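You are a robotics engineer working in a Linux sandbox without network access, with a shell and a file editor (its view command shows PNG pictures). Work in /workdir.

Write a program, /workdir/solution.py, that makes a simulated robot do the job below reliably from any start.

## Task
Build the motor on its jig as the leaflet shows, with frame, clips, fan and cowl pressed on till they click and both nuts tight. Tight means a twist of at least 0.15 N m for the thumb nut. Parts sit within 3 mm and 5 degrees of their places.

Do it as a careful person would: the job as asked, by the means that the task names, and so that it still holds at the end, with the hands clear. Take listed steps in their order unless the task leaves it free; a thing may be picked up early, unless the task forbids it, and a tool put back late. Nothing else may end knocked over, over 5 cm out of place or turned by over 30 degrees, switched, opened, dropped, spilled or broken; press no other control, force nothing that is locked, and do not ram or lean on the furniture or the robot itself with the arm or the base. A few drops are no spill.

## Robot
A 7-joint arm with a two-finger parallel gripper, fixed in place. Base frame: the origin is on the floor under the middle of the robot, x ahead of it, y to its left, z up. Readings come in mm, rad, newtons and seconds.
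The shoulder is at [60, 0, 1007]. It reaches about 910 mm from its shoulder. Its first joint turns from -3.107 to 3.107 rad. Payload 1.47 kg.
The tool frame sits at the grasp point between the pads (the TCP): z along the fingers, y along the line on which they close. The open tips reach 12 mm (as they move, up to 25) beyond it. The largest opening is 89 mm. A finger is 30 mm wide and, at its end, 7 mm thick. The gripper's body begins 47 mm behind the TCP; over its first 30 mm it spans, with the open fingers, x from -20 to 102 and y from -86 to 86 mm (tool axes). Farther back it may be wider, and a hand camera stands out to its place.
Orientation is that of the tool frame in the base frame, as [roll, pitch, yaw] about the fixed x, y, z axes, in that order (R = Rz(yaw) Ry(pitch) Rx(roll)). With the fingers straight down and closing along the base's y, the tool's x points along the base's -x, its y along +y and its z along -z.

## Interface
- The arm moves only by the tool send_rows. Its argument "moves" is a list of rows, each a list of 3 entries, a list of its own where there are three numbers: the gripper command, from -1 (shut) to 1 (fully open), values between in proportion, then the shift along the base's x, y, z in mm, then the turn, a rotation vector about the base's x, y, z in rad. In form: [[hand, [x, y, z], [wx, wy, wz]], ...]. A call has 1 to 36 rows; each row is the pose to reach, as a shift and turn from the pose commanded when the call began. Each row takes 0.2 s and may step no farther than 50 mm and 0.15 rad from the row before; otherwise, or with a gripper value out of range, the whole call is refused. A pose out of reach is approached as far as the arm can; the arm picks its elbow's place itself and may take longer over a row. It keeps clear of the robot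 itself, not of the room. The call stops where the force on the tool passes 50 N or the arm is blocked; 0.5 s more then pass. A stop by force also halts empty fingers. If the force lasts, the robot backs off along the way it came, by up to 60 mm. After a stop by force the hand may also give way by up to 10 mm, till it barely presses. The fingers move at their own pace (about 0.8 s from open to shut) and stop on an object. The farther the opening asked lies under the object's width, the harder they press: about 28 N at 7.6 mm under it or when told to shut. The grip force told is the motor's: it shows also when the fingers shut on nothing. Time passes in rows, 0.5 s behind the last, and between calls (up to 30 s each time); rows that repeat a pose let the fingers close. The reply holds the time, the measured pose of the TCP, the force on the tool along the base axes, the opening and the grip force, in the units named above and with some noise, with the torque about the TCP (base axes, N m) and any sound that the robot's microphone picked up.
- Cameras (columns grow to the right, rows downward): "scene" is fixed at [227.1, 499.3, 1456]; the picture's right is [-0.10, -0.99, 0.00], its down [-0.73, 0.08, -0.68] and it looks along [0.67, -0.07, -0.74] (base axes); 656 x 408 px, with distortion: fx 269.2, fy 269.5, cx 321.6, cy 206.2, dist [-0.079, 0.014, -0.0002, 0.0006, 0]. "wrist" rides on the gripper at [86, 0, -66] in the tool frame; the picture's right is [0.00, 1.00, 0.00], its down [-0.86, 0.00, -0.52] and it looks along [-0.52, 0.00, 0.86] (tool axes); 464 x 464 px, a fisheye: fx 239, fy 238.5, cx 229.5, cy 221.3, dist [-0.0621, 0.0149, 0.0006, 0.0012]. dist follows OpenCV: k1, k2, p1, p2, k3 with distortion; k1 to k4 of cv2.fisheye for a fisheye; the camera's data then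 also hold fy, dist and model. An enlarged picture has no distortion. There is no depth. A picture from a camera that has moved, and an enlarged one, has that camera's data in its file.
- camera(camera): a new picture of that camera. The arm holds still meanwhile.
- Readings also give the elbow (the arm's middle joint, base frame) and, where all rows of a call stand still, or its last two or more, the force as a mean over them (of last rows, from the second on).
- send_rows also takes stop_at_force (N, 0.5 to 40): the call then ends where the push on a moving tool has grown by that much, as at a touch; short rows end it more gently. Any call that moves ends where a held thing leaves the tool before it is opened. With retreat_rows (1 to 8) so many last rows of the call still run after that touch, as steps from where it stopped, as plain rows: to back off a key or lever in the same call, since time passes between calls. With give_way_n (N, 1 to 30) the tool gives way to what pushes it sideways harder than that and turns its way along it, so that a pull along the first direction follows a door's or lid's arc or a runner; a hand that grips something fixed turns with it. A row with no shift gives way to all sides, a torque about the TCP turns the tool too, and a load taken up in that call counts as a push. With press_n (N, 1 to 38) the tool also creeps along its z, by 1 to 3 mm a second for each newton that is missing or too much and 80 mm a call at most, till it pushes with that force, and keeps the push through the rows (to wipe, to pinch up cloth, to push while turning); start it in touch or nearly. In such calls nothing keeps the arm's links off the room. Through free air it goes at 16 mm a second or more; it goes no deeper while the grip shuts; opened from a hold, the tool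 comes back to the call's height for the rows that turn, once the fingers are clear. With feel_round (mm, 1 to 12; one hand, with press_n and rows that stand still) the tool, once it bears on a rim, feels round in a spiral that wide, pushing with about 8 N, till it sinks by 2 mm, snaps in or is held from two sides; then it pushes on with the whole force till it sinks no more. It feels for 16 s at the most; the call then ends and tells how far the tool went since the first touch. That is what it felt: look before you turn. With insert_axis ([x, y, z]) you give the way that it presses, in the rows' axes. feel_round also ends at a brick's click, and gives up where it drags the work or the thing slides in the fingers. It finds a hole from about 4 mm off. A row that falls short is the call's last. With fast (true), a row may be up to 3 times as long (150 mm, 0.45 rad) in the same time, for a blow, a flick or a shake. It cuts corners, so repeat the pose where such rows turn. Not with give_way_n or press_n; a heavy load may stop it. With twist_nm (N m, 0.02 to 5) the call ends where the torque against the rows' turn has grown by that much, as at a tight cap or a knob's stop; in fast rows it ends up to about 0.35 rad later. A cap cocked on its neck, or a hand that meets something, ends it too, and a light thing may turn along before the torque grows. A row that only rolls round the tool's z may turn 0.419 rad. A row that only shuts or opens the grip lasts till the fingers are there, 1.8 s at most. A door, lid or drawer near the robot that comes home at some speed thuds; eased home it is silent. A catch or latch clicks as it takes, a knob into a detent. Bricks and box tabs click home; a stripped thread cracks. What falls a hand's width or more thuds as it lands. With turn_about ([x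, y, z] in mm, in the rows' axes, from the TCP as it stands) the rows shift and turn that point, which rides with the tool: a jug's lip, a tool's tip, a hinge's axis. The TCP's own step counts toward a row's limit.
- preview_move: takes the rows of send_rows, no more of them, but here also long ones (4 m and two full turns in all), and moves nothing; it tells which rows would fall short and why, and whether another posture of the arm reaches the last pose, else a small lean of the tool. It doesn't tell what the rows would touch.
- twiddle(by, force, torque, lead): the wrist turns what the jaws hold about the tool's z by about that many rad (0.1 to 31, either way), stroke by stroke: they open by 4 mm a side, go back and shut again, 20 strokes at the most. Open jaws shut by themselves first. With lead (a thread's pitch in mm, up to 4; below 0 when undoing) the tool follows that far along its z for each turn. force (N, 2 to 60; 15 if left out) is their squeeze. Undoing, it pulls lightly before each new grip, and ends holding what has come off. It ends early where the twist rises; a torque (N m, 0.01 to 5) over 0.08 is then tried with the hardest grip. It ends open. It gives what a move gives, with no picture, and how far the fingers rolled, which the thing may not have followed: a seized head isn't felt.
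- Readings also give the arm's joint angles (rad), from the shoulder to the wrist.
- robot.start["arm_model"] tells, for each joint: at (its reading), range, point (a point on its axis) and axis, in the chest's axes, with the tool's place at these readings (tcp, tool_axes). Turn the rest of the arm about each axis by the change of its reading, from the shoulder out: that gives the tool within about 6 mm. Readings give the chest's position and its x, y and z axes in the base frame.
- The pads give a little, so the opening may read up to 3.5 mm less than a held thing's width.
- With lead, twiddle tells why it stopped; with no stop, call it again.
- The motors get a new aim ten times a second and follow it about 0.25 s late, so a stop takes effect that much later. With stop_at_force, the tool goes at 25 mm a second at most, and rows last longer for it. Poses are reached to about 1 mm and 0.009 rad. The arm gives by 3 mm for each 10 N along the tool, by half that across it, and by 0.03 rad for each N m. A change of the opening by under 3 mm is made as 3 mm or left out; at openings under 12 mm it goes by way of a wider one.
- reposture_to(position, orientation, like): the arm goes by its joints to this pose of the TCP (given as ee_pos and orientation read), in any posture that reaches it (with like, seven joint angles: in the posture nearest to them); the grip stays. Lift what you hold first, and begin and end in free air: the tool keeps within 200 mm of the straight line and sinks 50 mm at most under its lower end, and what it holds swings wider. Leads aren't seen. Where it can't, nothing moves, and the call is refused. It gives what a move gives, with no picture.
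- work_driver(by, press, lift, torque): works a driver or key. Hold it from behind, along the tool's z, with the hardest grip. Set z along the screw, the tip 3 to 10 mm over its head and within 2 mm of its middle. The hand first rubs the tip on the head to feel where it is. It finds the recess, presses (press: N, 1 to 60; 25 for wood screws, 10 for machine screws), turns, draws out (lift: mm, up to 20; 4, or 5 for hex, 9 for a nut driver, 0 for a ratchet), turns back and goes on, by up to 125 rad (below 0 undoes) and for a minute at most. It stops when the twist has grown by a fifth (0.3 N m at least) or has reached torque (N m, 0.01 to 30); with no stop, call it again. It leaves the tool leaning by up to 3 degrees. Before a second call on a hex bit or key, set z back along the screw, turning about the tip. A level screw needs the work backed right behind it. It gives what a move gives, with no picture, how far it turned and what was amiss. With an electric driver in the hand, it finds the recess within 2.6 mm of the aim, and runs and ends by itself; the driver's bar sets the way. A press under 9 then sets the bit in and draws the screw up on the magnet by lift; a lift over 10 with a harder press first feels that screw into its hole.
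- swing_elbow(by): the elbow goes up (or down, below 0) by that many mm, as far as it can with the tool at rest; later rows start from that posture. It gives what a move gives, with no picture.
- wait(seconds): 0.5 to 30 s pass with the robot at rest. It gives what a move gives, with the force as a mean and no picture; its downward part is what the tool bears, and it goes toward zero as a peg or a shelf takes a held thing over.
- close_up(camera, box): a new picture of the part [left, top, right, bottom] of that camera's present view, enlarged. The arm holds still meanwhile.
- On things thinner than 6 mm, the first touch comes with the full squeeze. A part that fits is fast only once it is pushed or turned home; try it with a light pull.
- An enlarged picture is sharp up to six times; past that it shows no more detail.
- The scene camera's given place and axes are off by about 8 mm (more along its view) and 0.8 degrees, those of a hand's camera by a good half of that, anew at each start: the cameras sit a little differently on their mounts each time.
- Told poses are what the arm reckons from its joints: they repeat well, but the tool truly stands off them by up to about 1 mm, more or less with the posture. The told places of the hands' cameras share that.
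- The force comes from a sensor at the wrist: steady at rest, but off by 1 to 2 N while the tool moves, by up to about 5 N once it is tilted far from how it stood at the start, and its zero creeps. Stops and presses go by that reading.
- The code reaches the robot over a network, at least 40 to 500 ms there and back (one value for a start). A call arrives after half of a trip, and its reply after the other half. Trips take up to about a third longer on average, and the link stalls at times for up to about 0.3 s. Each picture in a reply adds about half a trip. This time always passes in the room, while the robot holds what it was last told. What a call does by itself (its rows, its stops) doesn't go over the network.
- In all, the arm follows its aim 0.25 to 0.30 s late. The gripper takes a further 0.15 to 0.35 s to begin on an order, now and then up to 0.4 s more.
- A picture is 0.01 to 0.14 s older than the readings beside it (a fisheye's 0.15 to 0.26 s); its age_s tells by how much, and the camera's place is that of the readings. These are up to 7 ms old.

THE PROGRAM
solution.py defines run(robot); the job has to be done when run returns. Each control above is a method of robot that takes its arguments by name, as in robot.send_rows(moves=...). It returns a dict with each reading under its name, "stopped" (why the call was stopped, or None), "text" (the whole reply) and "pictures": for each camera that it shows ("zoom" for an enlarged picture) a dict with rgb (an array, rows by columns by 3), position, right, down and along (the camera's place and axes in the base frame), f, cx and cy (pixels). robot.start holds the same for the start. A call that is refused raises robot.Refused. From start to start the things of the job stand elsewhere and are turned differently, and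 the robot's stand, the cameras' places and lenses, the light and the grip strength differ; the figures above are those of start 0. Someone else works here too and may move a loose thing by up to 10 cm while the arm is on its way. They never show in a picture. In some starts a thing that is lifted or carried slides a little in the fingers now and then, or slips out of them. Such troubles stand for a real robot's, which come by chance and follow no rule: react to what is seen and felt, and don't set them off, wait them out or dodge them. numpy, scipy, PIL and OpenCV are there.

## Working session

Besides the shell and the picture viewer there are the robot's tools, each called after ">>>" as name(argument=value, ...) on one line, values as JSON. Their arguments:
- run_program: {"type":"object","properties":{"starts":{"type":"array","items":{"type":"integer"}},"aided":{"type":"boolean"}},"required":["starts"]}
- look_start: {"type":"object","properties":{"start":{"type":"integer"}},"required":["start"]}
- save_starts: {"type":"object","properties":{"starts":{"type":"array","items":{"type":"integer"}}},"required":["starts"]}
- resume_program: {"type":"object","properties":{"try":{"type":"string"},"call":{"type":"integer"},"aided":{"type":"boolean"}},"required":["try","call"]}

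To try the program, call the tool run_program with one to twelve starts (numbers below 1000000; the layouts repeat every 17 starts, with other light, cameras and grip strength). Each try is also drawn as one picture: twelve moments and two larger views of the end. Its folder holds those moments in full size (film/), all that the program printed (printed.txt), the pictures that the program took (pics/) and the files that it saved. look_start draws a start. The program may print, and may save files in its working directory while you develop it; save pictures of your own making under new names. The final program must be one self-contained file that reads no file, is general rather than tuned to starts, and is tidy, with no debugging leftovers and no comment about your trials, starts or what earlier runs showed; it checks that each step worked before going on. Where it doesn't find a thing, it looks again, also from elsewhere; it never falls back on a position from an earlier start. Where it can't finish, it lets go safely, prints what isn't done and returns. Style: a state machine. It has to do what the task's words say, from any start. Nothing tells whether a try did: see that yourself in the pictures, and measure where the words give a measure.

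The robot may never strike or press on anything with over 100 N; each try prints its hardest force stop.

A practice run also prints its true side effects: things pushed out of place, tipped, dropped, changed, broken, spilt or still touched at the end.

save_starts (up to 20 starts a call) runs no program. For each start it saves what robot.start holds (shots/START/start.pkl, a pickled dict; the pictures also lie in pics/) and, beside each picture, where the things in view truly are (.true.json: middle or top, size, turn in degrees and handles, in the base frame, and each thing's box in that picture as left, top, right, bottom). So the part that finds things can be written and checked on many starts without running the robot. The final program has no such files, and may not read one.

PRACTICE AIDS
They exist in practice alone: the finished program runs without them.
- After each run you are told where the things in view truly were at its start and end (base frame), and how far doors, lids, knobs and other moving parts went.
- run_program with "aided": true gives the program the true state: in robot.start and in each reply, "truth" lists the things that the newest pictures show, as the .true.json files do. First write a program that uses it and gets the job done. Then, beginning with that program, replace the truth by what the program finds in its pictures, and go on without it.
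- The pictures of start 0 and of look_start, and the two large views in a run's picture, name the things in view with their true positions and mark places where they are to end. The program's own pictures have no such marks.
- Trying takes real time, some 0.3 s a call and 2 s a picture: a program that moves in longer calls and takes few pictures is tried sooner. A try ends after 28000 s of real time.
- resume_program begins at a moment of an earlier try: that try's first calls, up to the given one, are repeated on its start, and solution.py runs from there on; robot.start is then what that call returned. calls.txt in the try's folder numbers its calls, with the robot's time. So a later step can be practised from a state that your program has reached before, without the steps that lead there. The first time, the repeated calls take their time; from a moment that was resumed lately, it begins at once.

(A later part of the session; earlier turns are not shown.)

```bash
cd /workdir && cat src/d_hand.py src/e_steps.py
```

```text
# ----------------------------------------------------------------------------------------- motion

WIDEST = 89.0
SPARE_REACH = 8.0


def bearing_of(position):
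    """The direction of a position from the shoulder."""
    return np.arctan2(position[1], position[0] - 60)


def wrist_turn(tool):
    """About how far the wrist is turned from its middle, where the camera faces away from the shoulder."""
    return wrap(yaw_of(tool) - bearing_of(tool[:3, 3]))


def path(start, end, stride, swing):
    """Poses from start to end in a straight line; the wrist turns the way that keeps it off its stops."""
    first = bearing_of(start[:3, 3]) + wrist_turn(start)
    turn = bearing_of(end[:3, 3]) + wrist_turn(end) - first
    level = pose(yaw=-first) @ start
    lean = turn_of(pose(yaw=-first - turn) @ end @ inverse(level))
    line = end[:3, 3] - start[:3, 3]
    count = int(np.ceil(max(np.linalg.norm(line) / stride, (abs(turn) + np.linalg.norm(lean)) / swing, 1e-6)))
    poses = []
    for share in np.arange(1, count + 1) / count:
        step = pose(yaw=first + share * turn, lean=share * lean) @ level
        step[:3, 3] = start[:3, 3] + share * line
        poses.append(step)
    return poses


class Hand:
    """The tool: where it is told to be (aim), where it is (pose), what it feels, hears and sees."""

    def __init__(self, robot):
        self.robot, self.command, self.sounds = robot, 1.0, []
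        self.read(robot.start)
        self.aim = self.pose.copy()
        self.lens = robot.start["pictures"]["wrist"]
        self.on_tool = inverse(self.pose) @ View(self.lens, self.pose, self.width).told
        self.mount, self.bias = np.eye(4), np.zeros(3)
        model = robot.start["arm_model"]
        joints = np.array(model["point"])
        self.shoulder = joints[1] + robot.start["chest position"]
        self.arm_length = np.linalg.norm(joints[3] - joints[1]) + np.linalg.norm(joints[5] - joints[3])
        wrist = (np.array(model["tcp"]) - joints[5]) @ np.array(model["tool_axes"]).T
        self.hand_length, self.wrist_offset = wrist[2], np.linalg.norm(wrist[:2])

    def read(self, reply):
        self.reply = reply
        self.pose = pose(reply["ee_pos"], lean=Rotation.from_euler("xyz", reply["orientation"]).as_rotvec())
        self.force = np.array(reply["wrist_force"])
        self.width = reply["opening"]
        self.sounds += [line for line in reply["text"].splitlines() if line.startswith("heard")]
        return reply

    @property
    def position(self):
        return self.pose[:3, 3]

    @property
    def clicked(self):
        return any("snap" in sound or "click" in sound for sound in self.sounds)

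    def rows(self, poses):
        return [[self.command, (step[:3, 3] - self.aim[:3, 3]).tolist(), turn_of(step @ inverse(self.aim)).tolist()]
                for step in poses]

    def run(self, poses, **limits):
        """Sends poses as rows. True if the arm ran through them all."""
        while poses:
            count = 1
            while count < min(len(poses), 36) and np.linalg.norm(turn_of(poses[count] @ inverse(self.aim))) < 2.8:
                count += 1
            batch, poses = poses[:count], poses[count:]
            reply = self.read(self.robot.send_rows(moves=self.rows(batch), **limits))
            self.aim = batch[-1].copy()
            if reply["stopped"] or "out of reach" in reply["text"]:
                self.aim = self.pose.copy()
                return False
        astray = inverse(self.aim) @ self.pose
        if np.linalg.norm(astray[:3, 3]) > 2.5 or np.linalg.norm(turn_of(astray)) > 0.02:
            self.aim = self.pose.copy()
        return True

    def move(self, *targets, width=None, stride=45.0, swing=0.14, rest=0, **limits):
        """Goes through the targets in straight lines and rests for some rows. True if it got there."""
        if width is not None:
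            self.command = float(np.clip(2 * width / WIDEST - 1, -1, 1))
        poses = [self.aim]
        for target in targets:
            poses += path(poses[-1], target, stride, swing)
        return self.run(poses[1:] + [poses[-1]] * rest, **limits)

    def grip(self, width):
        self.move(width=width, rest=2)

    def settle(self, target, tolerance=0.5):
        """Brings the measured pose onto the target by aiming off."""
        for _ in range(3):
            miss = target @ inverse(self.pose)
            error = target[:3, 3] - self.position
            if np.linalg.norm(error[:2]) < tolerance and np.linalg.norm(turn_of(miss)) < 0.007:
                return
            aim = pose(self.aim[:3, 3] + 0.6 * error, lean=0.6 * turn_of(miss)) @ pose(lean=turn_of(self.aim))
            self.move(shift(z=3) @ aim, aim, rest=3)

    def spare_reach(self, tool):
        """How much the arm is short of full stretch with the tool there."""
        line = carry(tool, (0, 0, -self.hand_length)) - self.shoulder
        along = line @ tool[:3, 2]
        return self.arm_length - np.hypot(along, np.linalg.norm(line - along * tool[:3, 2]) - self.wrist_offset)

    def drawn_in(self, tool):
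        """The pose, drawn towards the robot as far as the arm needs it."""
        while self.spare_reach(tool) < SPARE_REACH:
            tool = shift(*-2 * heading(bearing_of(tool[:3, 3]))) @ tool
        return tool

    def straighten(self, target):
        """Goes to the target with the elbow up and the wrist off its stops."""
        bearing = bearing_of(target[:3, 3])
        self.read(self.robot.reposture_to(
            position=target[:3, 3].tolist(), orientation=Rotation.from_matrix(target[:3, :3]).as_euler("xyz").tolist(),
            like=[bearing, 0.0, 0.0, 1.8, 0.0, 1.3, -wrist_turn(target)]))
        self.aim = self.pose.copy() if self.reply["stopped"] else target.copy()

    def eye_at(self, position, yaw, tilt=0.0):
        """The tool's pose that puts the camera at a position."""
        tool = tool_pose((0, 0, 0), yaw, tilt)
        return shift(*(position - carry(tool, self.on_tool[:3, 3]))) @ tool

    def learn_mount(self, sightings, frame):
        """Finds the camera's true place on the hand from traced edges of one thing, and returns that thing's pose."""
        views = [view for view, _, _ in sightings]
        terms = np.vstack([np.c_[view.reading[:3, :3], np.eye(3)[:, :2]] for view in views])
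        offsets = np.concatenate([view.told[:3, 3] - view.reading[:3, 3] for view in views])
        solved = np.linalg.lstsq(terms, offsets, rcond=None)[0]
        self.on_tool[:3, 3], self.bias = solved[:3], np.r_[solved[3:], 0]
        turn = pose(lean=turn_of(self.on_tool))

        def unpack(x):
            return inverse(turn) @ pose((x[0], x[1], 0), lean=x[2:5] / 200) @ turn, frame @ pose(x[5:8], x[8] / 100)

        def errors(x):
            mount, place = unpack(x)
            return np.concatenate([view.correct(mount, self.bias).misfit(place, edges, trace)
                                   for view, edges, trace in sightings])

        rough = least_squares(errors, np.zeros(9), loss="soft_l1").x
        self.mount, place = unpack(least_squares(errors, rough, loss="cauchy", f_scale=0.5).x)
        return place

    def slide_mount(self, rise):
        """Corrects the camera's place along the hand, given that things are higher by rise than it showed."""
        turn = pose(lean=turn_of(self.on_tool))
        self.mount = inverse(turn) @ shift(z=-rise) @ turn @ self.mount

    def seen(self, picture):
        view = View(picture, self.pose.copy(), self.width).correct(self.mount, self.bias)
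        view.reading = self.pose.copy()
        view.tool[:3, 3] = view.told[:3, 3] - self.bias - self.pose[:3, :3] @ self.on_tool[:3, 3]
        return view

    def look_wide(self):
        return self.seen(self.robot.camera(camera="wrist")["pictures"]["wrist"])

    def look(self, points, margin=0.0):
        """A close-up that takes in the points, with a margin around them."""
        local = carry(inverse(self.pose @ self.on_tool @ self.mount), np.atleast_2d(points))
        pixels = lens(self.lens, local)
        extra = margin * self.lens["f"] / np.linalg.norm(local, axis=1, keepdims=True)
        low, high = (pixels - extra).min(0), (pixels + extra).max(0)
        size = np.array(self.lens["rgb"].shape[1::-1])
        half = np.clip((high - low).max() / 2, size.min() / 12, size.min() / 3)
        middle = np.clip((low + high) / 2, half, size - half)
        corners = [int(round(value)) for value in (*(middle - half), *(middle + half))]
        return self.seen(self.robot.close_up(camera="wrist", box=corners)["pictures"]["zoom"])


# ------------------------------------------------------------------------------------- the leaflet

@dataclass
class Step:
    """A part, its seat in the jig's frame, and how it is handled. Heights on the part count from its foot."""
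    shape: Shape
    seat: np.ndarray
    span: float             # its width between the pads
    tips: float             # the height of the finger tips on it
    entry: float            # how far above its seat it begins to go in
    guide: Shape            # the thing to aim by
    side: float = 0.0       # where the camera stands when it goes in: 0 on the studs' line, PI / 2 behind the jig
    grip: tuple = (0, 0)    # the middle of the pads in its own x and y
    swivel: float = 0.0     # how far the fingers may be turned from square to it
    short: float = 0.0      # how far above its seat the fingers have to let go
    pusher: float = 0.0     # the opening at which the finger tips bear on its top
    clicks: bool = False

    @property
    def near(self):
        """How far above its seat it may stop and still be surely in."""
        return self.short + max(4.0 if self.clicks else 2.0, 0.12 * self.entry)

    def hold(self, turn, tilt):
        """The tool's pose in the part's frame."""
        yaw = self.side - yaw_of(self.seat) + turn
        return tool_pose((*self.grip, self.tips + 3), yaw, tilt) @ shift(z=3 - tip_reach(self.span))


def both(make):
    return [make(pose()), make(pose(yaw=PI))]


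STEPS = [
    Step(DRIVE_SHIELD, shift(), 58, 1, 10, JIG, pusher=30),
    Step(BEARING, shift(z=8), 26, 3, 6.5, DRIVE_SHIELD, short=4.3, pusher=10),
    Step(FRAME, shift(z=10), 58, 46, 14, DRIVE_SHIELD, pusher=46, clicks=True),
    *both(lambda turn: Step(MAGNET, turn @ shift(z=14), 13.2, 39, 56, FRAME, grip=(0, 17.8), short=18)),
    Step(ARMATURE, shift(z=-20), 20, 94, 90, FRAME),
    Step(BRUSH_PLATE, shift(z=70), 58, -1, 56, FRAME, swivel=20 * DEG, pusher=36),
    *both(lambda turn: Step(BRUSH, turn @ shift(0, 18, 76), 10, 7, 14, BRUSH_PLATE, PI / 2, (0, 8.5))),
    *both(lambda turn: Step(CLIP, turn @ shift(0, 20.5, 76), 19, 4, 14, BRUSH_PLATE, PI / 2, (0, 3), clicks=True)),
    *both(lambda turn: Step(SLEEVE, turn @ shift(STUD, 0, 76), 15, 3, 44, BRUSH_PLATE, pusher=9)),
    Step(BEARING, shift(z=96), 26, 1, 30, ARMATURE, PI / 2, pusher=14),
    Step(FAN_SHIELD, shift(z=96), 58, 1, 30, BRUSH_PLATE, pusher=30),
    *both(lambda turn: Step(NUT, turn @ shift(STUD, 0, 108), 23, 2, 12, FAN_SHIELD, short=6)),
    Step(FAN, shift(z=110), 45, 4, 16, ARMATURE, pusher=11, clicks=True),
    Step(COWL, shift(z=108), 57.6, 3, 18, FAN_SHIELD, pusher=44, clicks=True)]


# ---------------------------------------------------------------------------- ways to take a part

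@dataclass
class Grasp:
    """A way to take a part: its pose counted as the hold needs it, the tool's pose in its frame, the pads' span.

    With a rest, the part is only set down again, turned like that, and falls by drop as the fingers open.
    """
    cost: float
    pose: np.ndarray
    hold: np.ndarray
    span: float
    rest: np.ndarray = None
    drop: float = 0.0

    @property
    def tool(self):
        return self.pose @ self.hold


def fitting_grasps(step, part, floor, jig, reachable):
    """The holds with which the part can go straight onto the motor. The fingers stay above floor."""
    twins = np.arange(0, 2 * PI, part.shape.period or 15 * DEG)
    turns = {0.0, step.swivel, -step.swivel} | ({PI} if part.shape.period == 2 * PI else set())
    for flip, twin, turn in product(part.shape.flips, twins, turns):
        frame = part.pose @ flip @ pose(yaw=twin)
        for tilt in np.arange(0, 37, 2) * DEG if tilt_of(frame) < 32 * DEG else ():
            hold = step.hold(turn, tilt)
            if reachable(frame @ hold):
                shallower = max(floor - underside(frame @ hold, step.span), 0)
                cost = tilt / DEG + shallower ** 2 + strain(jig @ step.seat @ hold)
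                yield Grasp(cost, frame, shift(z=shallower) @ hold, step.span)
                break


def strain(tool):
    """A cost for how far the wrist has to turn."""
    twist = abs(wrist_turn(tool))
    return 1.5 * twist + 100 * max(twist - 140 * DEG, 0)


def contact(points):
    """How the pads would meet points given in the frame of the finger tips: the middle, the span and the length."""
    x, y, z = points[(abs(points[:, 0]) < 15) & (points[:, 2] < 0)].T
    firm = (abs(x) < 14) & (z < -1.2)
    patches = [np.c_[x, y, z][firm & (side > side.max(initial=-99) - 0.2)] for side in (y, -y)]
    if min(map(len, patches)) < 3:
        return None
    first, second = (patch.mean(0) for patch in patches)
    if np.linalg.norm((first - second)[::2]) > 2.5:
        return None
    return (first + second) / 2, np.ptp(y), min(np.linalg.norm(np.ptp(patch, axis=0)) for patch in patches)


def turning_grasps(part, floor):
    """The holds from above with which the part, however it lies, can be set down again, upright if possible."""
    shape = part.shape
    for flip, side, tilt in product(shape.flips, range(4), np.arange(-120, 211, 5) * DEG):
        frame = part.pose @ flip
        round_here = shape is FRAME and tilt_of(frame) > PI / 4 or not shape.period
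        yaw = side * PI / 2 + round_here * np.arctan2(frame[2, 1], frame[2, 0])
        tips = frame @ tool_pose(shape.centre, yaw, tilt)
        if tips[2, 2] > -0.85:
            continue
        tips[2, 3] = max(tips[2, 3] - 8, floor + tips[2, 3] - underside(tips @ shift(z=-tip_reach(20)), 20))
        points, forward = carry(inverse(tips) @ frame, shape.skin), heading(yaw_of(tips))
        for along in np.arange(-36, 37, 2.0):
            found = contact(points - along * forward @ tips[:3, :3])
            if found is None or found[1] > WIDEST - 12:
                continue
            middle, span, length = found
            pads = shift(*along * forward) @ tips @ shift(y=middle[1])
            tool = pads @ shift(z=-tip_reach(span))
            hold = inverse(frame) @ shift(z=max(floor - underside(tool, span), 0)) @ tool
            lever = np.linalg.norm(carry(pads, middle * [1, 0, 1]) - carry(frame, shape.centre))
            cost = 30 + max(12 - length, 0) + lever * len(shape.skin) / 6000 / length
            for quarters in (-1, 0, 1, 2):
                slant = tilt - quarters * PI / 2
                if -31 * DEG < slant < 81 * DEG and clearance(hold, span + 10, shape.cloud) > 1.5:
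                    rest = leaning(y=90 * quarters) @ pose(yaw=-yaw)
                    drop = max(carry(rest, shape.cloud)[:, 2].min() - underside(rest @ hold, span), 0)
                    detour = 0 if quarters == 0 else 25 if slant > PI / 4 else 60
                    yield Grasp(cost + 1.5 * drop + detour + 0.05 * abs(slant) / DEG, frame, hold, span, rest, drop)
```

```bash
cd /workdir && sed -n 1,290p src/f_job.py
```

```text
# ---------------------------------------------------------------------------------- state machine

JIG_HEIGHT = 34.0       # of its boss over the bench
LEAFLET = np.array([[x, 195 + 0.25 * z, z - JIG_HEIGHT] for x in range(-240, 251, 10) for z in range(0, 300, 10)])
OUTLOOKS = np.array([(x, y * turn - 30, -JIG_HEIGHT) for x, turn in ((345, 1), (115, -1), (-115, 1), (-345, -1))
                     for y in (-120, 0, 120)])
WORK_AREA = np.array([(x, y, -JIG_HEIGHT) for x in range(-380, 381, 20) for y in range(-150, 131, 20)])
NUT_TORQUE = 0.22       # N m
MOST_SETBACKS = 10      # in one step


class Job:
    """Each state is a method that returns the next state."""

    def __init__(self, robot):
        self.hand = Hand(robot)
        self.jig = self.palette = None
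        self.loose, self.built, self.holders = [], [], []
        self.first_sights = []                      # for each outlook, the bench's plan before any part was moved
        self.first_places = []                      # the parts as they stood then
        self.part = self.last_seen = None           # the part in work, and the place to look for it
        self.grasp = self.held = None               # how it is taken, and its pose in the tool's frame
        self.goal = None                            # the part's seat as measured
        self.presses = self.setbacks = 0
        self.trouble = ""

    @property
    def step(self):
        return STEPS[len(self.built)]

    @property
    def bench(self):
        return self.jig.pose[2, 3] - JIG_HEIGHT

    @property
    def motor(self):
        return [self.jig, *self.built]

    @property
    def top(self):
        """The height of the motor's top so far."""
        return max(thing.pose[2, 3] + thing.shape.height for thing in self.motor)

    def travel(self, target, **how):
        """Goes up, across over everything in the way, and down to the target."""
        hand = self.hand
        top = max(hand.aim[2, 3], target[2, 3], self.bench + 215)
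        ways = [hand.drawn_in(shift(z=top - end[2, 3]) @ end) for end in (hand.aim, target)]
        if not hand.move(*ways, target, **how):
            raise Trouble("the arm was held up on its way")

    def obstacles(self, but=None):
        """Points on everything that stands on the bench."""
        clouds = [thing.cloud for thing in self.motor + self.loose + self.holders if thing is not but]
        return np.vstack(clouds + [carry(self.jig.pose, LEAFLET)])

    def ferry(self, target):
        """Carries the part gently to the target, and no higher than the things on the way call for."""
        hand, shape, points = self.hand, self.step.shape, self.obstacles()
        cloud = carry(self.held, shape.cloud)

        def lowest(tool):
            tool = shift(z=self.bench + 25 - min(carry(tool, cloud)[:, 2].min(), underside(tool, hand.width))) @ tool
            near, load = points[np.linalg.norm(points[:, :2] - tool[:2, 3], axis=1) < 320], carry(tool, cloud)
            beneath = near[cKDTree(load[:, :2]).query(near[:, :2], distance_upper_bound=14)[0] < 14]
            tool = shift(z=max(beneath[:, 2].max(initial=0) + 8 - load[:, 2].min(), 0)) @ tool
            while clearance(tool, hand.width, near) < 6:
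                tool = shift(z=6) @ tool
            return tool[2, 3]

        poses = [hand.aim] + path(hand.aim, target, 16, 0.1)
        heights = maximum_filter1d([lowest(tool) for tool in poses], 3)
        ways = [hand.drawn_in(shift(z=height - tool[2, 3]) @ tool) for tool, height in zip(poses, heights)]
        if not hand.move(*ways, target, stride=20, rest=4):
            raise Trouble(f"the {shape.name} was lost or held up on the way")

    # ------------------------------------------------------------------------- getting its bearings

    def find_jig(self):
        """Looks around ahead of the robot for the jig, at any height that a bench may have."""
        hand = self.hand
        high = max(hand.position[2], 1080.0)
        hand.move(shift(z=high - hand.position[2]) @ hand.aim, width=WIDEST)
        for bearing in np.array([25, 0, 50, -25, -50]) * DEG:
            hand.straighten(tool_pose([60, 0, high] + 430 * heading(bearing), bearing))
            hand.move(rest=2)
            view = hand.look_wide()
            guesses = []
            for drop in 250 * 1.05 ** np.arange(17):
                plan = Plan(view, pose(view.eye - [0, 0, drop]), drop, 3.0)
                guesses += plan.search(JIG, 25, yaws_of(JIG, 3.0), count=2)
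            guesses.sort(key=lambda guess: -guess.score)
            fits = [fit([view], guess, (5, 5, 15, 0.003, 0.003, 0.2), reach=4) for guess in guesses[:6]]
            for guess in sorted(fits, key=lambda guess: -guess.score)[:2]:
                if guess.score > 0.5:
                    eye = guess.pose[:3, 3] + [0, 0, 300]
                    hand.move(hand.eye_at(eye, bearing_of(eye)), rest=2)
                    self.jig = self.jig_in(hand.look(guess.pose[:3, 3], 130), guess, 25)
                    if self.jig.score > 0.6:
                        if self.jig.pose[:3, 1] @ heading(bearing_of(eye)) < 0:
                            self.jig.pose = self.jig.pose @ pose(yaw=PI)
                        return self.calibrate
        raise Trouble("the jig is nowhere to be seen")

    @staticmethod
    def jig_in(view, guess, doubt):
        """The jig as one view shows it, within doubt of the guess."""
        near = seek(view, guess, (doubt, doubt, doubt, 0, 0, 0.15 * doubt * DEG), step=doubt / 10)
        return fit([view], near, (5, 5, 8, 0.01, 0.01, 0.1), reach=3)

    def calibrate(self):
        """Views the jig from all round to learn how the camera sits on the hand and how it renders colours."""
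        hand, centre = self.hand, self.jig.pose[:3, 3]
        sightings = []
        for turn, slant, distance in ((110, 25, 240), (40, 40, 230), (-30, 10, 250), (-110, 35, 230), (-60, 42, 200),
                                      (10, 20, 200)):
            yaw = bearing_of(centre) + turn * DEG
            eye = centre + distance * (np.sin(slant * DEG) * heading(yaw) + [0, 0, np.cos(slant * DEG)])
            self.travel(hand.eye_at(eye, yaw), rest=4)
            view = hand.look(carry(self.jig.pose, JIG.rims[:, :3]), 8)
            jig = self.jig_in(view, self.jig, 14)
            if jig.score > 0.5:
                edges = view.edges_of(jig)
                sightings.append((view, edges, view.trace(jig.pose, edges, 2.5)))
        if len(sightings) < 4:
            raise Trouble("the jig does not show clearly enough to calibrate the camera")
        self.jig.pose = hand.learn_mount(sightings, upright(self.jig.pose))

        def tint(spots):
            colours = [view.colour(carry(self.jig.pose, spots), [self.jig]) for view, _, _ in sightings]
            return np.median([tint_of(colour) for colour in colours if colour is not None], axis=0)

        self.palette = Palette(tint(JIG.spots(-25, -5)), tint(JIG.spots(8, 20) - [0, 0, 9]))
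        return self.touch_jig

    def touch_jig(self):
        """Feels for the jig's height, which tells how far along the hand the camera sits."""
        hand, boss = self.hand, self.jig.pose[:3, 3]
        self.travel(tool_pose(boss + [0, 0, 45], yaw_of(self.jig.pose)), width=30)
        if hand.move(shift(z=-35) @ hand.aim, stride=3, stop_at_force=3):
            raise Trouble("the jig is not at the height where it was seen")
        rise = hand.position[2] - tip_reach(hand.width) - boss[2]
        hand.slide_mount(rise)
        self.jig.pose = shift(z=rise) @ self.jig.pose
        return self.survey

    # ----------------------------------------------------------------------------- finding the parts

    def overlook(self, spot, height, margin, aside=0.0):
        """A view down on a spot and a margin round it, from a height over the bench."""
        hand, bearing, points = self.hand, bearing_of(spot), self.obstacles()
        eye, tilt = np.r_[spot[:2], self.bench + height] + 60 * heading(bearing) + aside * heading(bearing + PI / 2), 0.0
        while (hand.spare_reach(hand.eye_at(eye, bearing, tilt)) < 2 * SPARE_REACH
               or clearance(hand.eye_at(eye, bearing, tilt), WIDEST, points) < 15):
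            eye, tilt = eye - 15 * heading(bearing), tilt + 3 * DEG
        self.travel(hand.eye_at(eye, bearing, tilt), width=WIDEST, rest=3)
        return hand.look(spot, margin)

    def survey(self):
        """Searches the whole bench for standing parts whose places are not known, each time from elsewhere."""
        missing = [step.shape for step in STEPS[len(self.built):]]
        for thing in self.loose:
            missing.remove(thing.shape)
        aside = 35 * bool(self.first_sights) * heading(2.4 * self.setbacks)
        finds, plans = [], []
        for spot in carry(self.jig.pose, OUTLOOKS) + aside:
            view = self.overlook(spot, 370, 150)
            finds += candidates(view, spot, 200, self.palette, dict.fromkeys(missing))
            plans.append(Plan(view, pose(spot), 240, 1.5, self.palette))
        found = sort_out(finds, missing, self.motor + self.loose)
        self.loose += found
        self.holders += [Thing(STAND if thing.shape is ARMATURE else PEG, pose((*thing.pose[:2, 3], self.bench)))
                         for thing in found if thing.shape in STORED]
        if not self.first_sights:
            self.first_sights, self.first_places = plans, [replace(thing) for thing in found]
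            self.last_seen = self.jig.middle
        return self.choose

    def search(self):
        """Looks for the part wherever the bench has changed, beginning near where it last was."""
        shape, tried = self.step.shape, []
        for first in sorted(self.first_sights, key=lambda plan: gap(plan.frame, pose(self.last_seen))):
            plan = Plan(self.overlook(first.frame[:3, 3], 370, 150), first.frame, 240, 1.5, self.palette)
            for spot in plan.newcomers(first, self.first_places, self.built + self.loose, shape):
                if all(np.linalg.norm(spot - other) > 0.4 * shape.size + 5 for other in tried):
                    tried.append(spot)
                    if self.examine(spot):
                        return self.choose
        return self.survey

    def examine(self, spot):
        """Takes a close look at a spot from two sides. If the part is there, it is noted among the loose ones."""
        shape = self.step.shape
        views = [self.overlook(spot, 290, 1.3 * shape.size + 18, aside) for aside in (0, 110 * (-1) ** self.setbacks)]
        others = [thing for thing in self.motor + self.loose if gap(thing.pose, pose(spot)) < 220]
        thing = identify(views, shape, spot, others)
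        if thing.score < 0.5 or any(other.holds(thing.cloud, -1.0).mean() > 0.03 for other in others):
            return False
        thing.pose = min((thing.pose @ flip for flip in shape.flips), key=tilt_of)
        if tilt_of(thing.pose) < 3 * DEG:
            thing.pose, thing.stray = upright(thing.pose), False
        if abs(thing.bottom - self.bench) < 2:
            thing.pose = shift(z=self.bench - thing.bottom) @ thing.pose
        self.loose.append(thing)
        return True

    # --------------------------------------------------------------------------------- taking a part

    def reachable(self, tool):
        return self.hand.spare_reach(tool) > SPARE_REACH

    def plan_grasp(self, part):
        """The best way to take a part: for the motor if that can be done, or else to set it down in a better way."""
        stored = not part.stray and abs(part.bottom - self.bench - STORED.get(part.shape, -99)) < 2
        floor, points = part.bottom - 9 * stored, self.obstacles(part)
        points = points[(points[:, 2] > floor + 1) & (np.linalg.norm((points - part.middle)[:, :2], axis=1) < 260)]
        points = points[~part.holds(points, 1.0)]

        def best_of(grasps, best):
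            for grasp in sorted(grasps, key=lambda grasp: grasp.cost):
                if grasp.cost < best.cost and self.reachable(grasp.tool):
                    room = clearance(grasp.tool, grasp.span + 12, points)
                    grasp.cost += strain(grasp.tool) + 2 * max(8 - room, 0) + 25 * max(-room, 0) + 40 * (1 - part.score)
                    best = min(best, grasp, key=lambda grasp: grasp.cost)
            return best

        best = best_of(fitting_grasps(self.step, part, floor, self.jig.pose, self.reachable), Grasp(np.inf, None, None, 0))
        return best if stored or best.cost < 60 else best_of(turning_grasps(part, floor), best)

    def choose(self):
        """Picks the handiest of the loose parts that the step calls for."""
        plans = [(self.plan_grasp(thing), thing) for thing in self.loose if thing.shape is self.step.shape]
        plans = [plan for plan in plans if plan[0].hold is not None]
        if not plans or self.setbacks > MOST_SETBACKS:
            raise Trouble(f"no {self.step.shape.name} is to be had")
        self.grasp, self.part = min(plans, key=lambda plan: plan[0].cost)
        self.part.pose, self.last_seen = self.grasp.pose, self.part.middle
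        return self.approach

    @property
    def hover(self):
        """The tool's pose on the part, drawn back until the finger tips are clear of it."""
        hold = self.grasp.hold
        return hold @ shift(z=carry(inverse(hold), self.step.shape.cloud)[:, 2].min() - tip_reach(self.grasp.span) - 14)

    def approach(self):
        """Hovers over the part and measures it from there."""
        hand, part = self.hand, self.part
        self.travel(hand.drawn_in(part.pose @ self.hover), width=self.grasp.span + 12, rest=4)
        for _ in range(2):
            seen = locate(hand.look(part.bounds, 8), part, 6)
            if seen.score < (0.4 if part.stray else 0.6):
                raise Trouble(f"the {part.shape.name} is not where it was")
            moved, part.pose = gap(seen.pose, part.pose), seen.pose if part.stray else upright(seen.pose)
            hand.settle(part.pose @ self.hover, 0.8)
            if moved < 3:
                break
        return self.pick

    def pick(self):
        """Goes down on the part, grips it and lifts it."""
        hand, part, grasp = self.hand, self.part, self.grasp
        grasp.pose = part.pose
        hand.move(shift(*(grasp.tool[:3, 3] - hand.position)) @ hand.aim, stride=5, rest=2, stop_at_force=6)
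        if np.linalg.norm(hand.position - grasp.tool[:3, 3]) > 2.5:
            raise Trouble(f"the fingers met something on their way to the {part.shape.name}")
        hand.grip(0)
        if not -4.5 < hand.width - grasp.span < 2.5:
            raise Trouble(f"the fingers did not close on the {part.shape.name}")
        self.held = shift(y=-(inverse(hand.pose) @ grasp.tool)[1, 3]) @ inverse(hand.pose) @ part.pose
        self.loose.remove(part)
        if not hand.move(shift(z=45 if part.shape is ARMATURE else 15) @ hand.aim, stride=8):
            raise Trouble(f"the {part.shape.name} did not come up with the fingers")
        return self.bring if grasp.rest is None else self.set_down

    def free_place(self):
        """A pose on the bench for the held part in its new rest, with room for the hand; the armature's is its stand."""
        shape, grasp, points = self.step.shape, self.grasp, self.obstacles()
        spots = carry(self.jig.pose, WORK_AREA)
        spots = spots[cKDTree(points[:, :2]).query(spots[:, :2])[0] > shape.size + 35]
        if shape is ARMATURE and tilt_of(grasp.rest) < PI / 4:
            spots = [thing.pose[:3, 3] + [0, 0, STORED[shape]] for thing in self.holders if thing.shape is STAND]
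        lying = shift(*-carry(grasp.rest, shape.centre)[:2], -carry(grasp.rest, shape.cloud)[:, 2].min()) @ grasp.rest
        for spot in sorted(spots, key=lambda spot: np.linalg.norm(spot - self.hand.position)):
            for turn in sorted(np.array([60, 80, 100, 120, -60, -80, -100, -120]) * DEG,
                               key=lambda turn: abs(turn - wrist_turn(self.hand.pose))):
                place = pose(spot, bearing_of(spot) + turn) @ lying
                tool = shift(z=grasp.drop) @ place @ grasp.hold
                if (self.reachable(tool) and self.reachable(tool_pose(spot + [0, 0, 70], 0))
                        and clearance(tool, grasp.span + 12, points) > 10):
```

```bash
cd /workdir && sed -n 290,560p src/f_job.py
```

```text
                        and clearance(tool, grasp.span + 12, points) > 10):
                    return place
        raise Trouble(f"there is no room to set the {shape.name} down")

    def set_down(self):
        """Turns the part to its new rest and sets it down, to take it anew."""
        hand, shape, grasp = self.hand, self.step.shape, self.grasp
        self.goal = self.free_place()
        depth = 42 if shape is ARMATURE else 0
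        self.ferry(shift(z=grasp.drop + depth + 12) @ self.goal @ inverse(self.held))
        self.measure_held()
        start = shift(z=grasp.drop + depth + 6) @ self.goal @ inverse(self.held)
        hand.move(start, stride=10, rest=3)
        hand.settle(start, 0.8)
        hand.move(shift(z=grasp.drop - 1.5 - self.above_goal) @ hand.aim, stride=2 + depth / 20, rest=1, stop_at_force=4)
        if self.holding and self.above_goal > grasp.drop + 10:
            hand.move(rest=2, press_n=10, feel_round=5, insert_axis=[0, 0, -1])
        if not self.holding or self.above_goal > grasp.drop + 10:
            raise Trouble(f"the {shape.name} could not be set down")
        self.let_go()
        self.loose.append(Thing(shape, self.goal, stray=tilt_of(self.goal) > PI / 4))
        self.setbacks += 1
        return self.choose

    def let_go(self):
        """Opens the fingers and draws them back from the part."""
        hand, self.held = self.hand, None
        hand.grip(self.grasp.span + 10)
        hand.move(shift(z=2) @ hand.aim @ inverse(self.grasp.hold) @ self.hover, stride=8)

    # -------------------------------------------------------------------------------- fitting a part

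    @property
    def held_thing(self):
        return Thing(self.step.shape, self.hand.pose @ self.held, stray=self.grasp.rest is not None)

    @property
    def above_goal(self):
        return self.held_thing.pose[2, 3] - self.goal[2, 3]

    def measure_held(self, slide=4.0, swing=6 * DEG):
        """Measures how the part sits in the fingers, where it may have slid and swung by so much."""
        view = self.hand.look(self.held_thing.bounds, 3 + slide)
        pivot = view.tool @ shift(z=tip_reach(self.grasp.span) - 5)
        thing = self.held_thing.moved(view.tool @ self.held)
        slack = np.array([0.7, 0.4, 0.4, 0.007, 0.015, 0.02 if thing.shape.period or thing.stray else 1e-5])
        seen = fit([view], thing, slack, pivot=pivot)
        if seen.score < 0.85:
            slid = fit([view], seek(view, thing, (5, 0.8, slide, 0, swing, 0), pivot=pivot), 2 * slack, pivot=pivot)
            seen = slid if slid.score > seen.score + 0.12 else seen
        if seen.score < (0.3 if thing.stray else 0.45):
            raise Trouble(f"the {thing.shape.name} does not show in the fingers")
        self.held = inverse(view.tool) @ seen.pose

    def base_of(self, guide):
        """The jig's frame as a thing that sits on it tells."""
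        if guide is self.jig:
            return guide.pose
        base = guide.pose @ inverse(STEPS[self.built.index(guide)].seat)
        return base if guide.shape.period else pose(base[:3, 3], yaw_of(self.jig.pose))

    def bring(self):
        """Carries the part to the jig, to where the camera sees both the part and its seat, and measures them."""
        hand, step = self.hand, self.step
        guide = next(thing for thing in self.motor if thing.shape is step.guide)
        seat = self.base_of(guide) @ step.seat
        rise = max(step.entry + 14, self.top + 8 - seat[2, 3])
        aside = -45 * heading(yaw_of(seat @ inverse(self.held)))
        self.ferry(shift(*aside[:2], rise) @ seat @ inverse(self.held))
        self.measure_held()
        view = hand.look(guide.bounds, 4)
        screens = [thing for thing in self.motor if thing is not guide] + [self.held_thing]
        seen = locate(view, guide, 1.5, screens, turn=1.5 * DEG)
        if seen.score > 0.4:
            guide.pose = pose((view.reading - view.tool + seen.pose)[:3, 3], yaw_of(seen.pose))
        self.goal = self.base_of(guide) @ step.seat
        return self.insert

    def insert(self):
        """Lowers the part into its seat, feeling round for it if need be."""
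        hand, step = self.hand, self.step
        start = shift(z=step.entry + 4) @ self.goal @ inverse(self.held)
        if not hand.move(shift(z=hand.aim[2, 3] - start[2, 3]) @ start, start, stride=25, rest=3):
            raise Trouble(f"the {step.shape.name} did not get over its seat")
        hand.settle(start)
        hand.sounds.clear()
        self.presses = 0
        hand.move(shift(z=step.short - 1.5 - self.above_goal) @ hand.aim, stride=4, rest=1, stop_at_force=5)
        if self.holding and self.above_goal > step.near:
            hand.move(rest=2, press_n=10, feel_round=3, insert_axis=[0, 0, -1])
        if self.holding and step.clicks and not hand.clicked:
            hand.move(shift(z=-8 - self.above_goal) @ hand.aim, stride=1, rest=2, stop_at_force=15)
        if self.holding and self.above_goal > step.near:
            raise Trouble(f"the {step.shape.name} does not go in")
        return self.release

    def release(self):
        """Lets go and draws the fingers up."""
        hand, step = self.hand, self.step
        self.held = None
        hand.grip(self.grasp.span + 8)
        hand.move(shift(z=max(step.entry - step.short, step.shape.height - step.tips) + 12) @ hand.aim, stride=10)
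        return self.press if step.clicks and not hand.clicked else self.check

    def press(self):
        """Pushes the part home with the finger tips."""
        hand, step = self.hand, self.step
        self.presses += 1
        top = step.shape.height if step.shape is ARMATURE else step.shape.face.top
        x, y, z = carry(self.goal, (*step.grip, top))
        touch = tool_pose((x, y, z + tip_reach(step.pusher)), yaw_of(self.jig.pose) + step.side)
        clear = shift(z=max(step.entry, self.top - z, step.shape.height - top) + 10) @ touch
        hand.move(shift(z=max(hand.aim[2, 3] - clear[2, 3], 0)) @ clear, clear, width=step.pusher, rest=3)
        hand.move(shift(z=-2) @ touch, stride=4, stop_at_force=4)
        for force in (24, 36) if step.clicks else (10,):
            if not hand.clicked:
                hand.move(rest=10, press_n=force)
        hand.move(shift(z=clear[2, 3] - hand.aim[2, 3]) @ hand.aim, stride=10)
        return self.check

    def inspect(self, thing, yaw):
        """A thing on the jig as two close-ups show it, one aslant from yaw and one from straight above."""
        hand, top = self.hand, max(self.top, thing.pose[2, 3] + thing.shape.height)
        views = []
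        for aside in (80, 0):
            eye = np.r_[thing.middle[:2], max(top + 105, thing.middle[2] + 130)] + aside * heading(yaw)
            tool = hand.eye_at(eye, yaw)
            hand.move(shift(z=max(tool[2, 3] - hand.aim[2, 3], 0)) @ hand.aim)
            hand.move(tool, width=WIDEST, rest=4)
            views.append(hand.look(thing.bounds, 8))
        turns = thing.shape.period > 0
        near = seek(views[1], thing, (2.4, 2.4, 0, 0, 0, 3 * DEG * turns), self.motor)
        near = seek(views[0], near, (0, 0, 8, 0, 0, 0), self.motor)
        fits = [fit(views, start, (2, 2, 3, 0.02, 0.02, 0.05 * turns + 1e-5), self.motor) for start in (thing, near)]
        return max(fits, key=lambda seen: seen.score)

    def check(self):
        """Sees whether the part sits where it belongs, from another side if need be."""
        step, name = self.step, self.step.shape.name
        for side in (0, 90, 45):
            seen = self.inspect(Thing(step.shape, self.goal), yaw_of(self.jig.pose) + side * DEG)
            if seen.score > 0.5:
                break
        self.part, self.last_seen = seen, seen.middle
        if step.clicks and self.hand.clicked:
            self.part = seen if seen.score > 0.5 else Thing(step.shape, self.goal)
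            return self.count_in
        if seen.score < 0.35:
            self.examine(self.goal[:3, 3])
            raise Trouble(f"the {name} does not show in its seat")
        if step.shape is NUT:
            return self.fasten
        if seen.pose[2, 3] - self.goal[2, 3] < 2.5 and not step.clicks:
            return self.count_in
        if self.presses < 2:
            return self.press
        self.loose.append(seen.moved(upright(seen.pose)))
        raise Trouble(f"the {name} does not go home")

    def fasten(self):
        """Grips the nut upright and runs it down its stud, stroke by stroke, until it is tight."""
        hand, step, nut = self.hand, self.step, self.part
        for _ in range(8):
            grip = tool_pose(nut.pose[:3, 3] + [0, 0, 6.5 + tip_reach(step.span)], yaw_of(self.jig.pose))
            hand.move(shift(z=max(hand.aim[2, 3] - grip[2, 3], 0)) @ grip, width=step.span + 12, rest=2)
            hand.move(grip, stride=15, rest=2)
            hand.settle(grip)
            reply = hand.read(hand.robot.twiddle(by=16, force=20, torque=NUT_TORQUE, lead=0.9))
            hand.aim = hand.pose.copy()
            hand.grip(step.span + 12)
            view = hand.look(nut.bounds, 8)
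            seen = fit([view], seek(view, nut, (0.8, 0.8, 4, 0, 0, 0), step=0.4), (0.3, 0.3, 3, 0.01, 0.01, 1e-5))
            if seen.score < 0.5:
                raise Trouble("the nut does not show on its stud")
            nut.pose = upright(seen.pose)
            if "torque asked" in reply["text"] and nut.pose[2, 3] < self.goal[2, 3] + 1.8:
                hand.move(shift(z=30) @ hand.aim, stride=10)
                return self.count_in
        raise Trouble("the nut does not get tight")

    def count_in(self):
        """Notes the part as fitted and goes on to the next step."""
        self.built.append(Thing(self.part.shape, pose((*self.part.pose[:2, 3], self.goal[2, 3]), yaw_of(self.part.pose))))
        self.part, self.setbacks = None, 0
        return self.choose if len(self.built) < len(STEPS) else self.withdraw

    # ---------------------------------------------------------------------------- setbacks and ending

    @property
    def holding(self):
        return self.held is not None and self.hand.width > self.grasp.span - 6

    def advance(self, state):
        """Runs one state and returns the next."""
        try:
            return state()
        except (Trouble, self.hand.robot.Refused) as trouble:
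            self.setbacks += 1
            self.trouble = str(trouble)
            self.hand.aim = self.hand.pose.copy()
            if state == self.withdraw or self.setbacks > MOST_SETBACKS + 2:
                return None if state == self.withdraw else self.withdraw
            if self.holding and (state == self.recover or self.setbacks % 3 == 0 or self.setbacks > MOST_SETBACKS):
                return self.put_back
            if self.setbacks > MOST_SETBACKS:
                return self.withdraw
            return self.recover if self.first_sights else self.find_jig

    def recover(self):
        """Goes on with the part if the fingers still have it, or else looks for it."""
        hand = self.hand
        if self.held is not None:
            hand.grip(0)
            if hand.width > 4:
                self.grasp.span = hand.width
                self.measure_held(0.35 * self.step.shape.height + 2, 14 * DEG)
                return self.bring if self.grasp.rest is None else self.set_down
            self.last_seen, self.held = hand.position.copy(), None
        hand.grip(hand.width + 8)
        self.loose = [thing for thing in self.loose if thing is not self.part]
        return self.choose if self.accounted_for else self.search

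    @property
    def accounted_for(self):
        """Whether the places of all loose parts of this step's kind are known."""
        shape = self.step.shape
        return sum(thing.shape is shape for thing in self.loose) >= sum(s.shape is shape for s in STEPS[len(self.built):])

    def put_back(self):
        """Sets the part down where it was taken from."""
        hand, place = self.hand, self.grasp.tool
        self.ferry(shift(z=50) @ place)
        hand.move(place, stride=4, rest=1, stop_at_force=5)
        self.let_go()
        self.last_seen = hand.position.copy()
        return self.search if self.setbacks <= MOST_SETBACKS else self.withdraw

    def withdraw(self):
        """Opens the fingers, lifts the hand clear and says what is left undone."""
        hand = self.hand
        undone = [step.shape.name for step in STEPS[len(self.built):]]
        print(f"Not done: {', '.join(undone)} ({self.trouble})." if undone else "The motor is built.")
        hand.grip(hand.width + 8)
        hand.move(shift(z=120) @ hand.aim if self.jig is None else
                  hand.drawn_in(shift(z=max(self.bench + 320 - hand.aim[2, 3], 0)) @ hand.aim), stride=25, rest=2)


def run(robot):
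    job = Job(robot)
    state = job.find_jig
    while state:
        state = job.advance(state)
```

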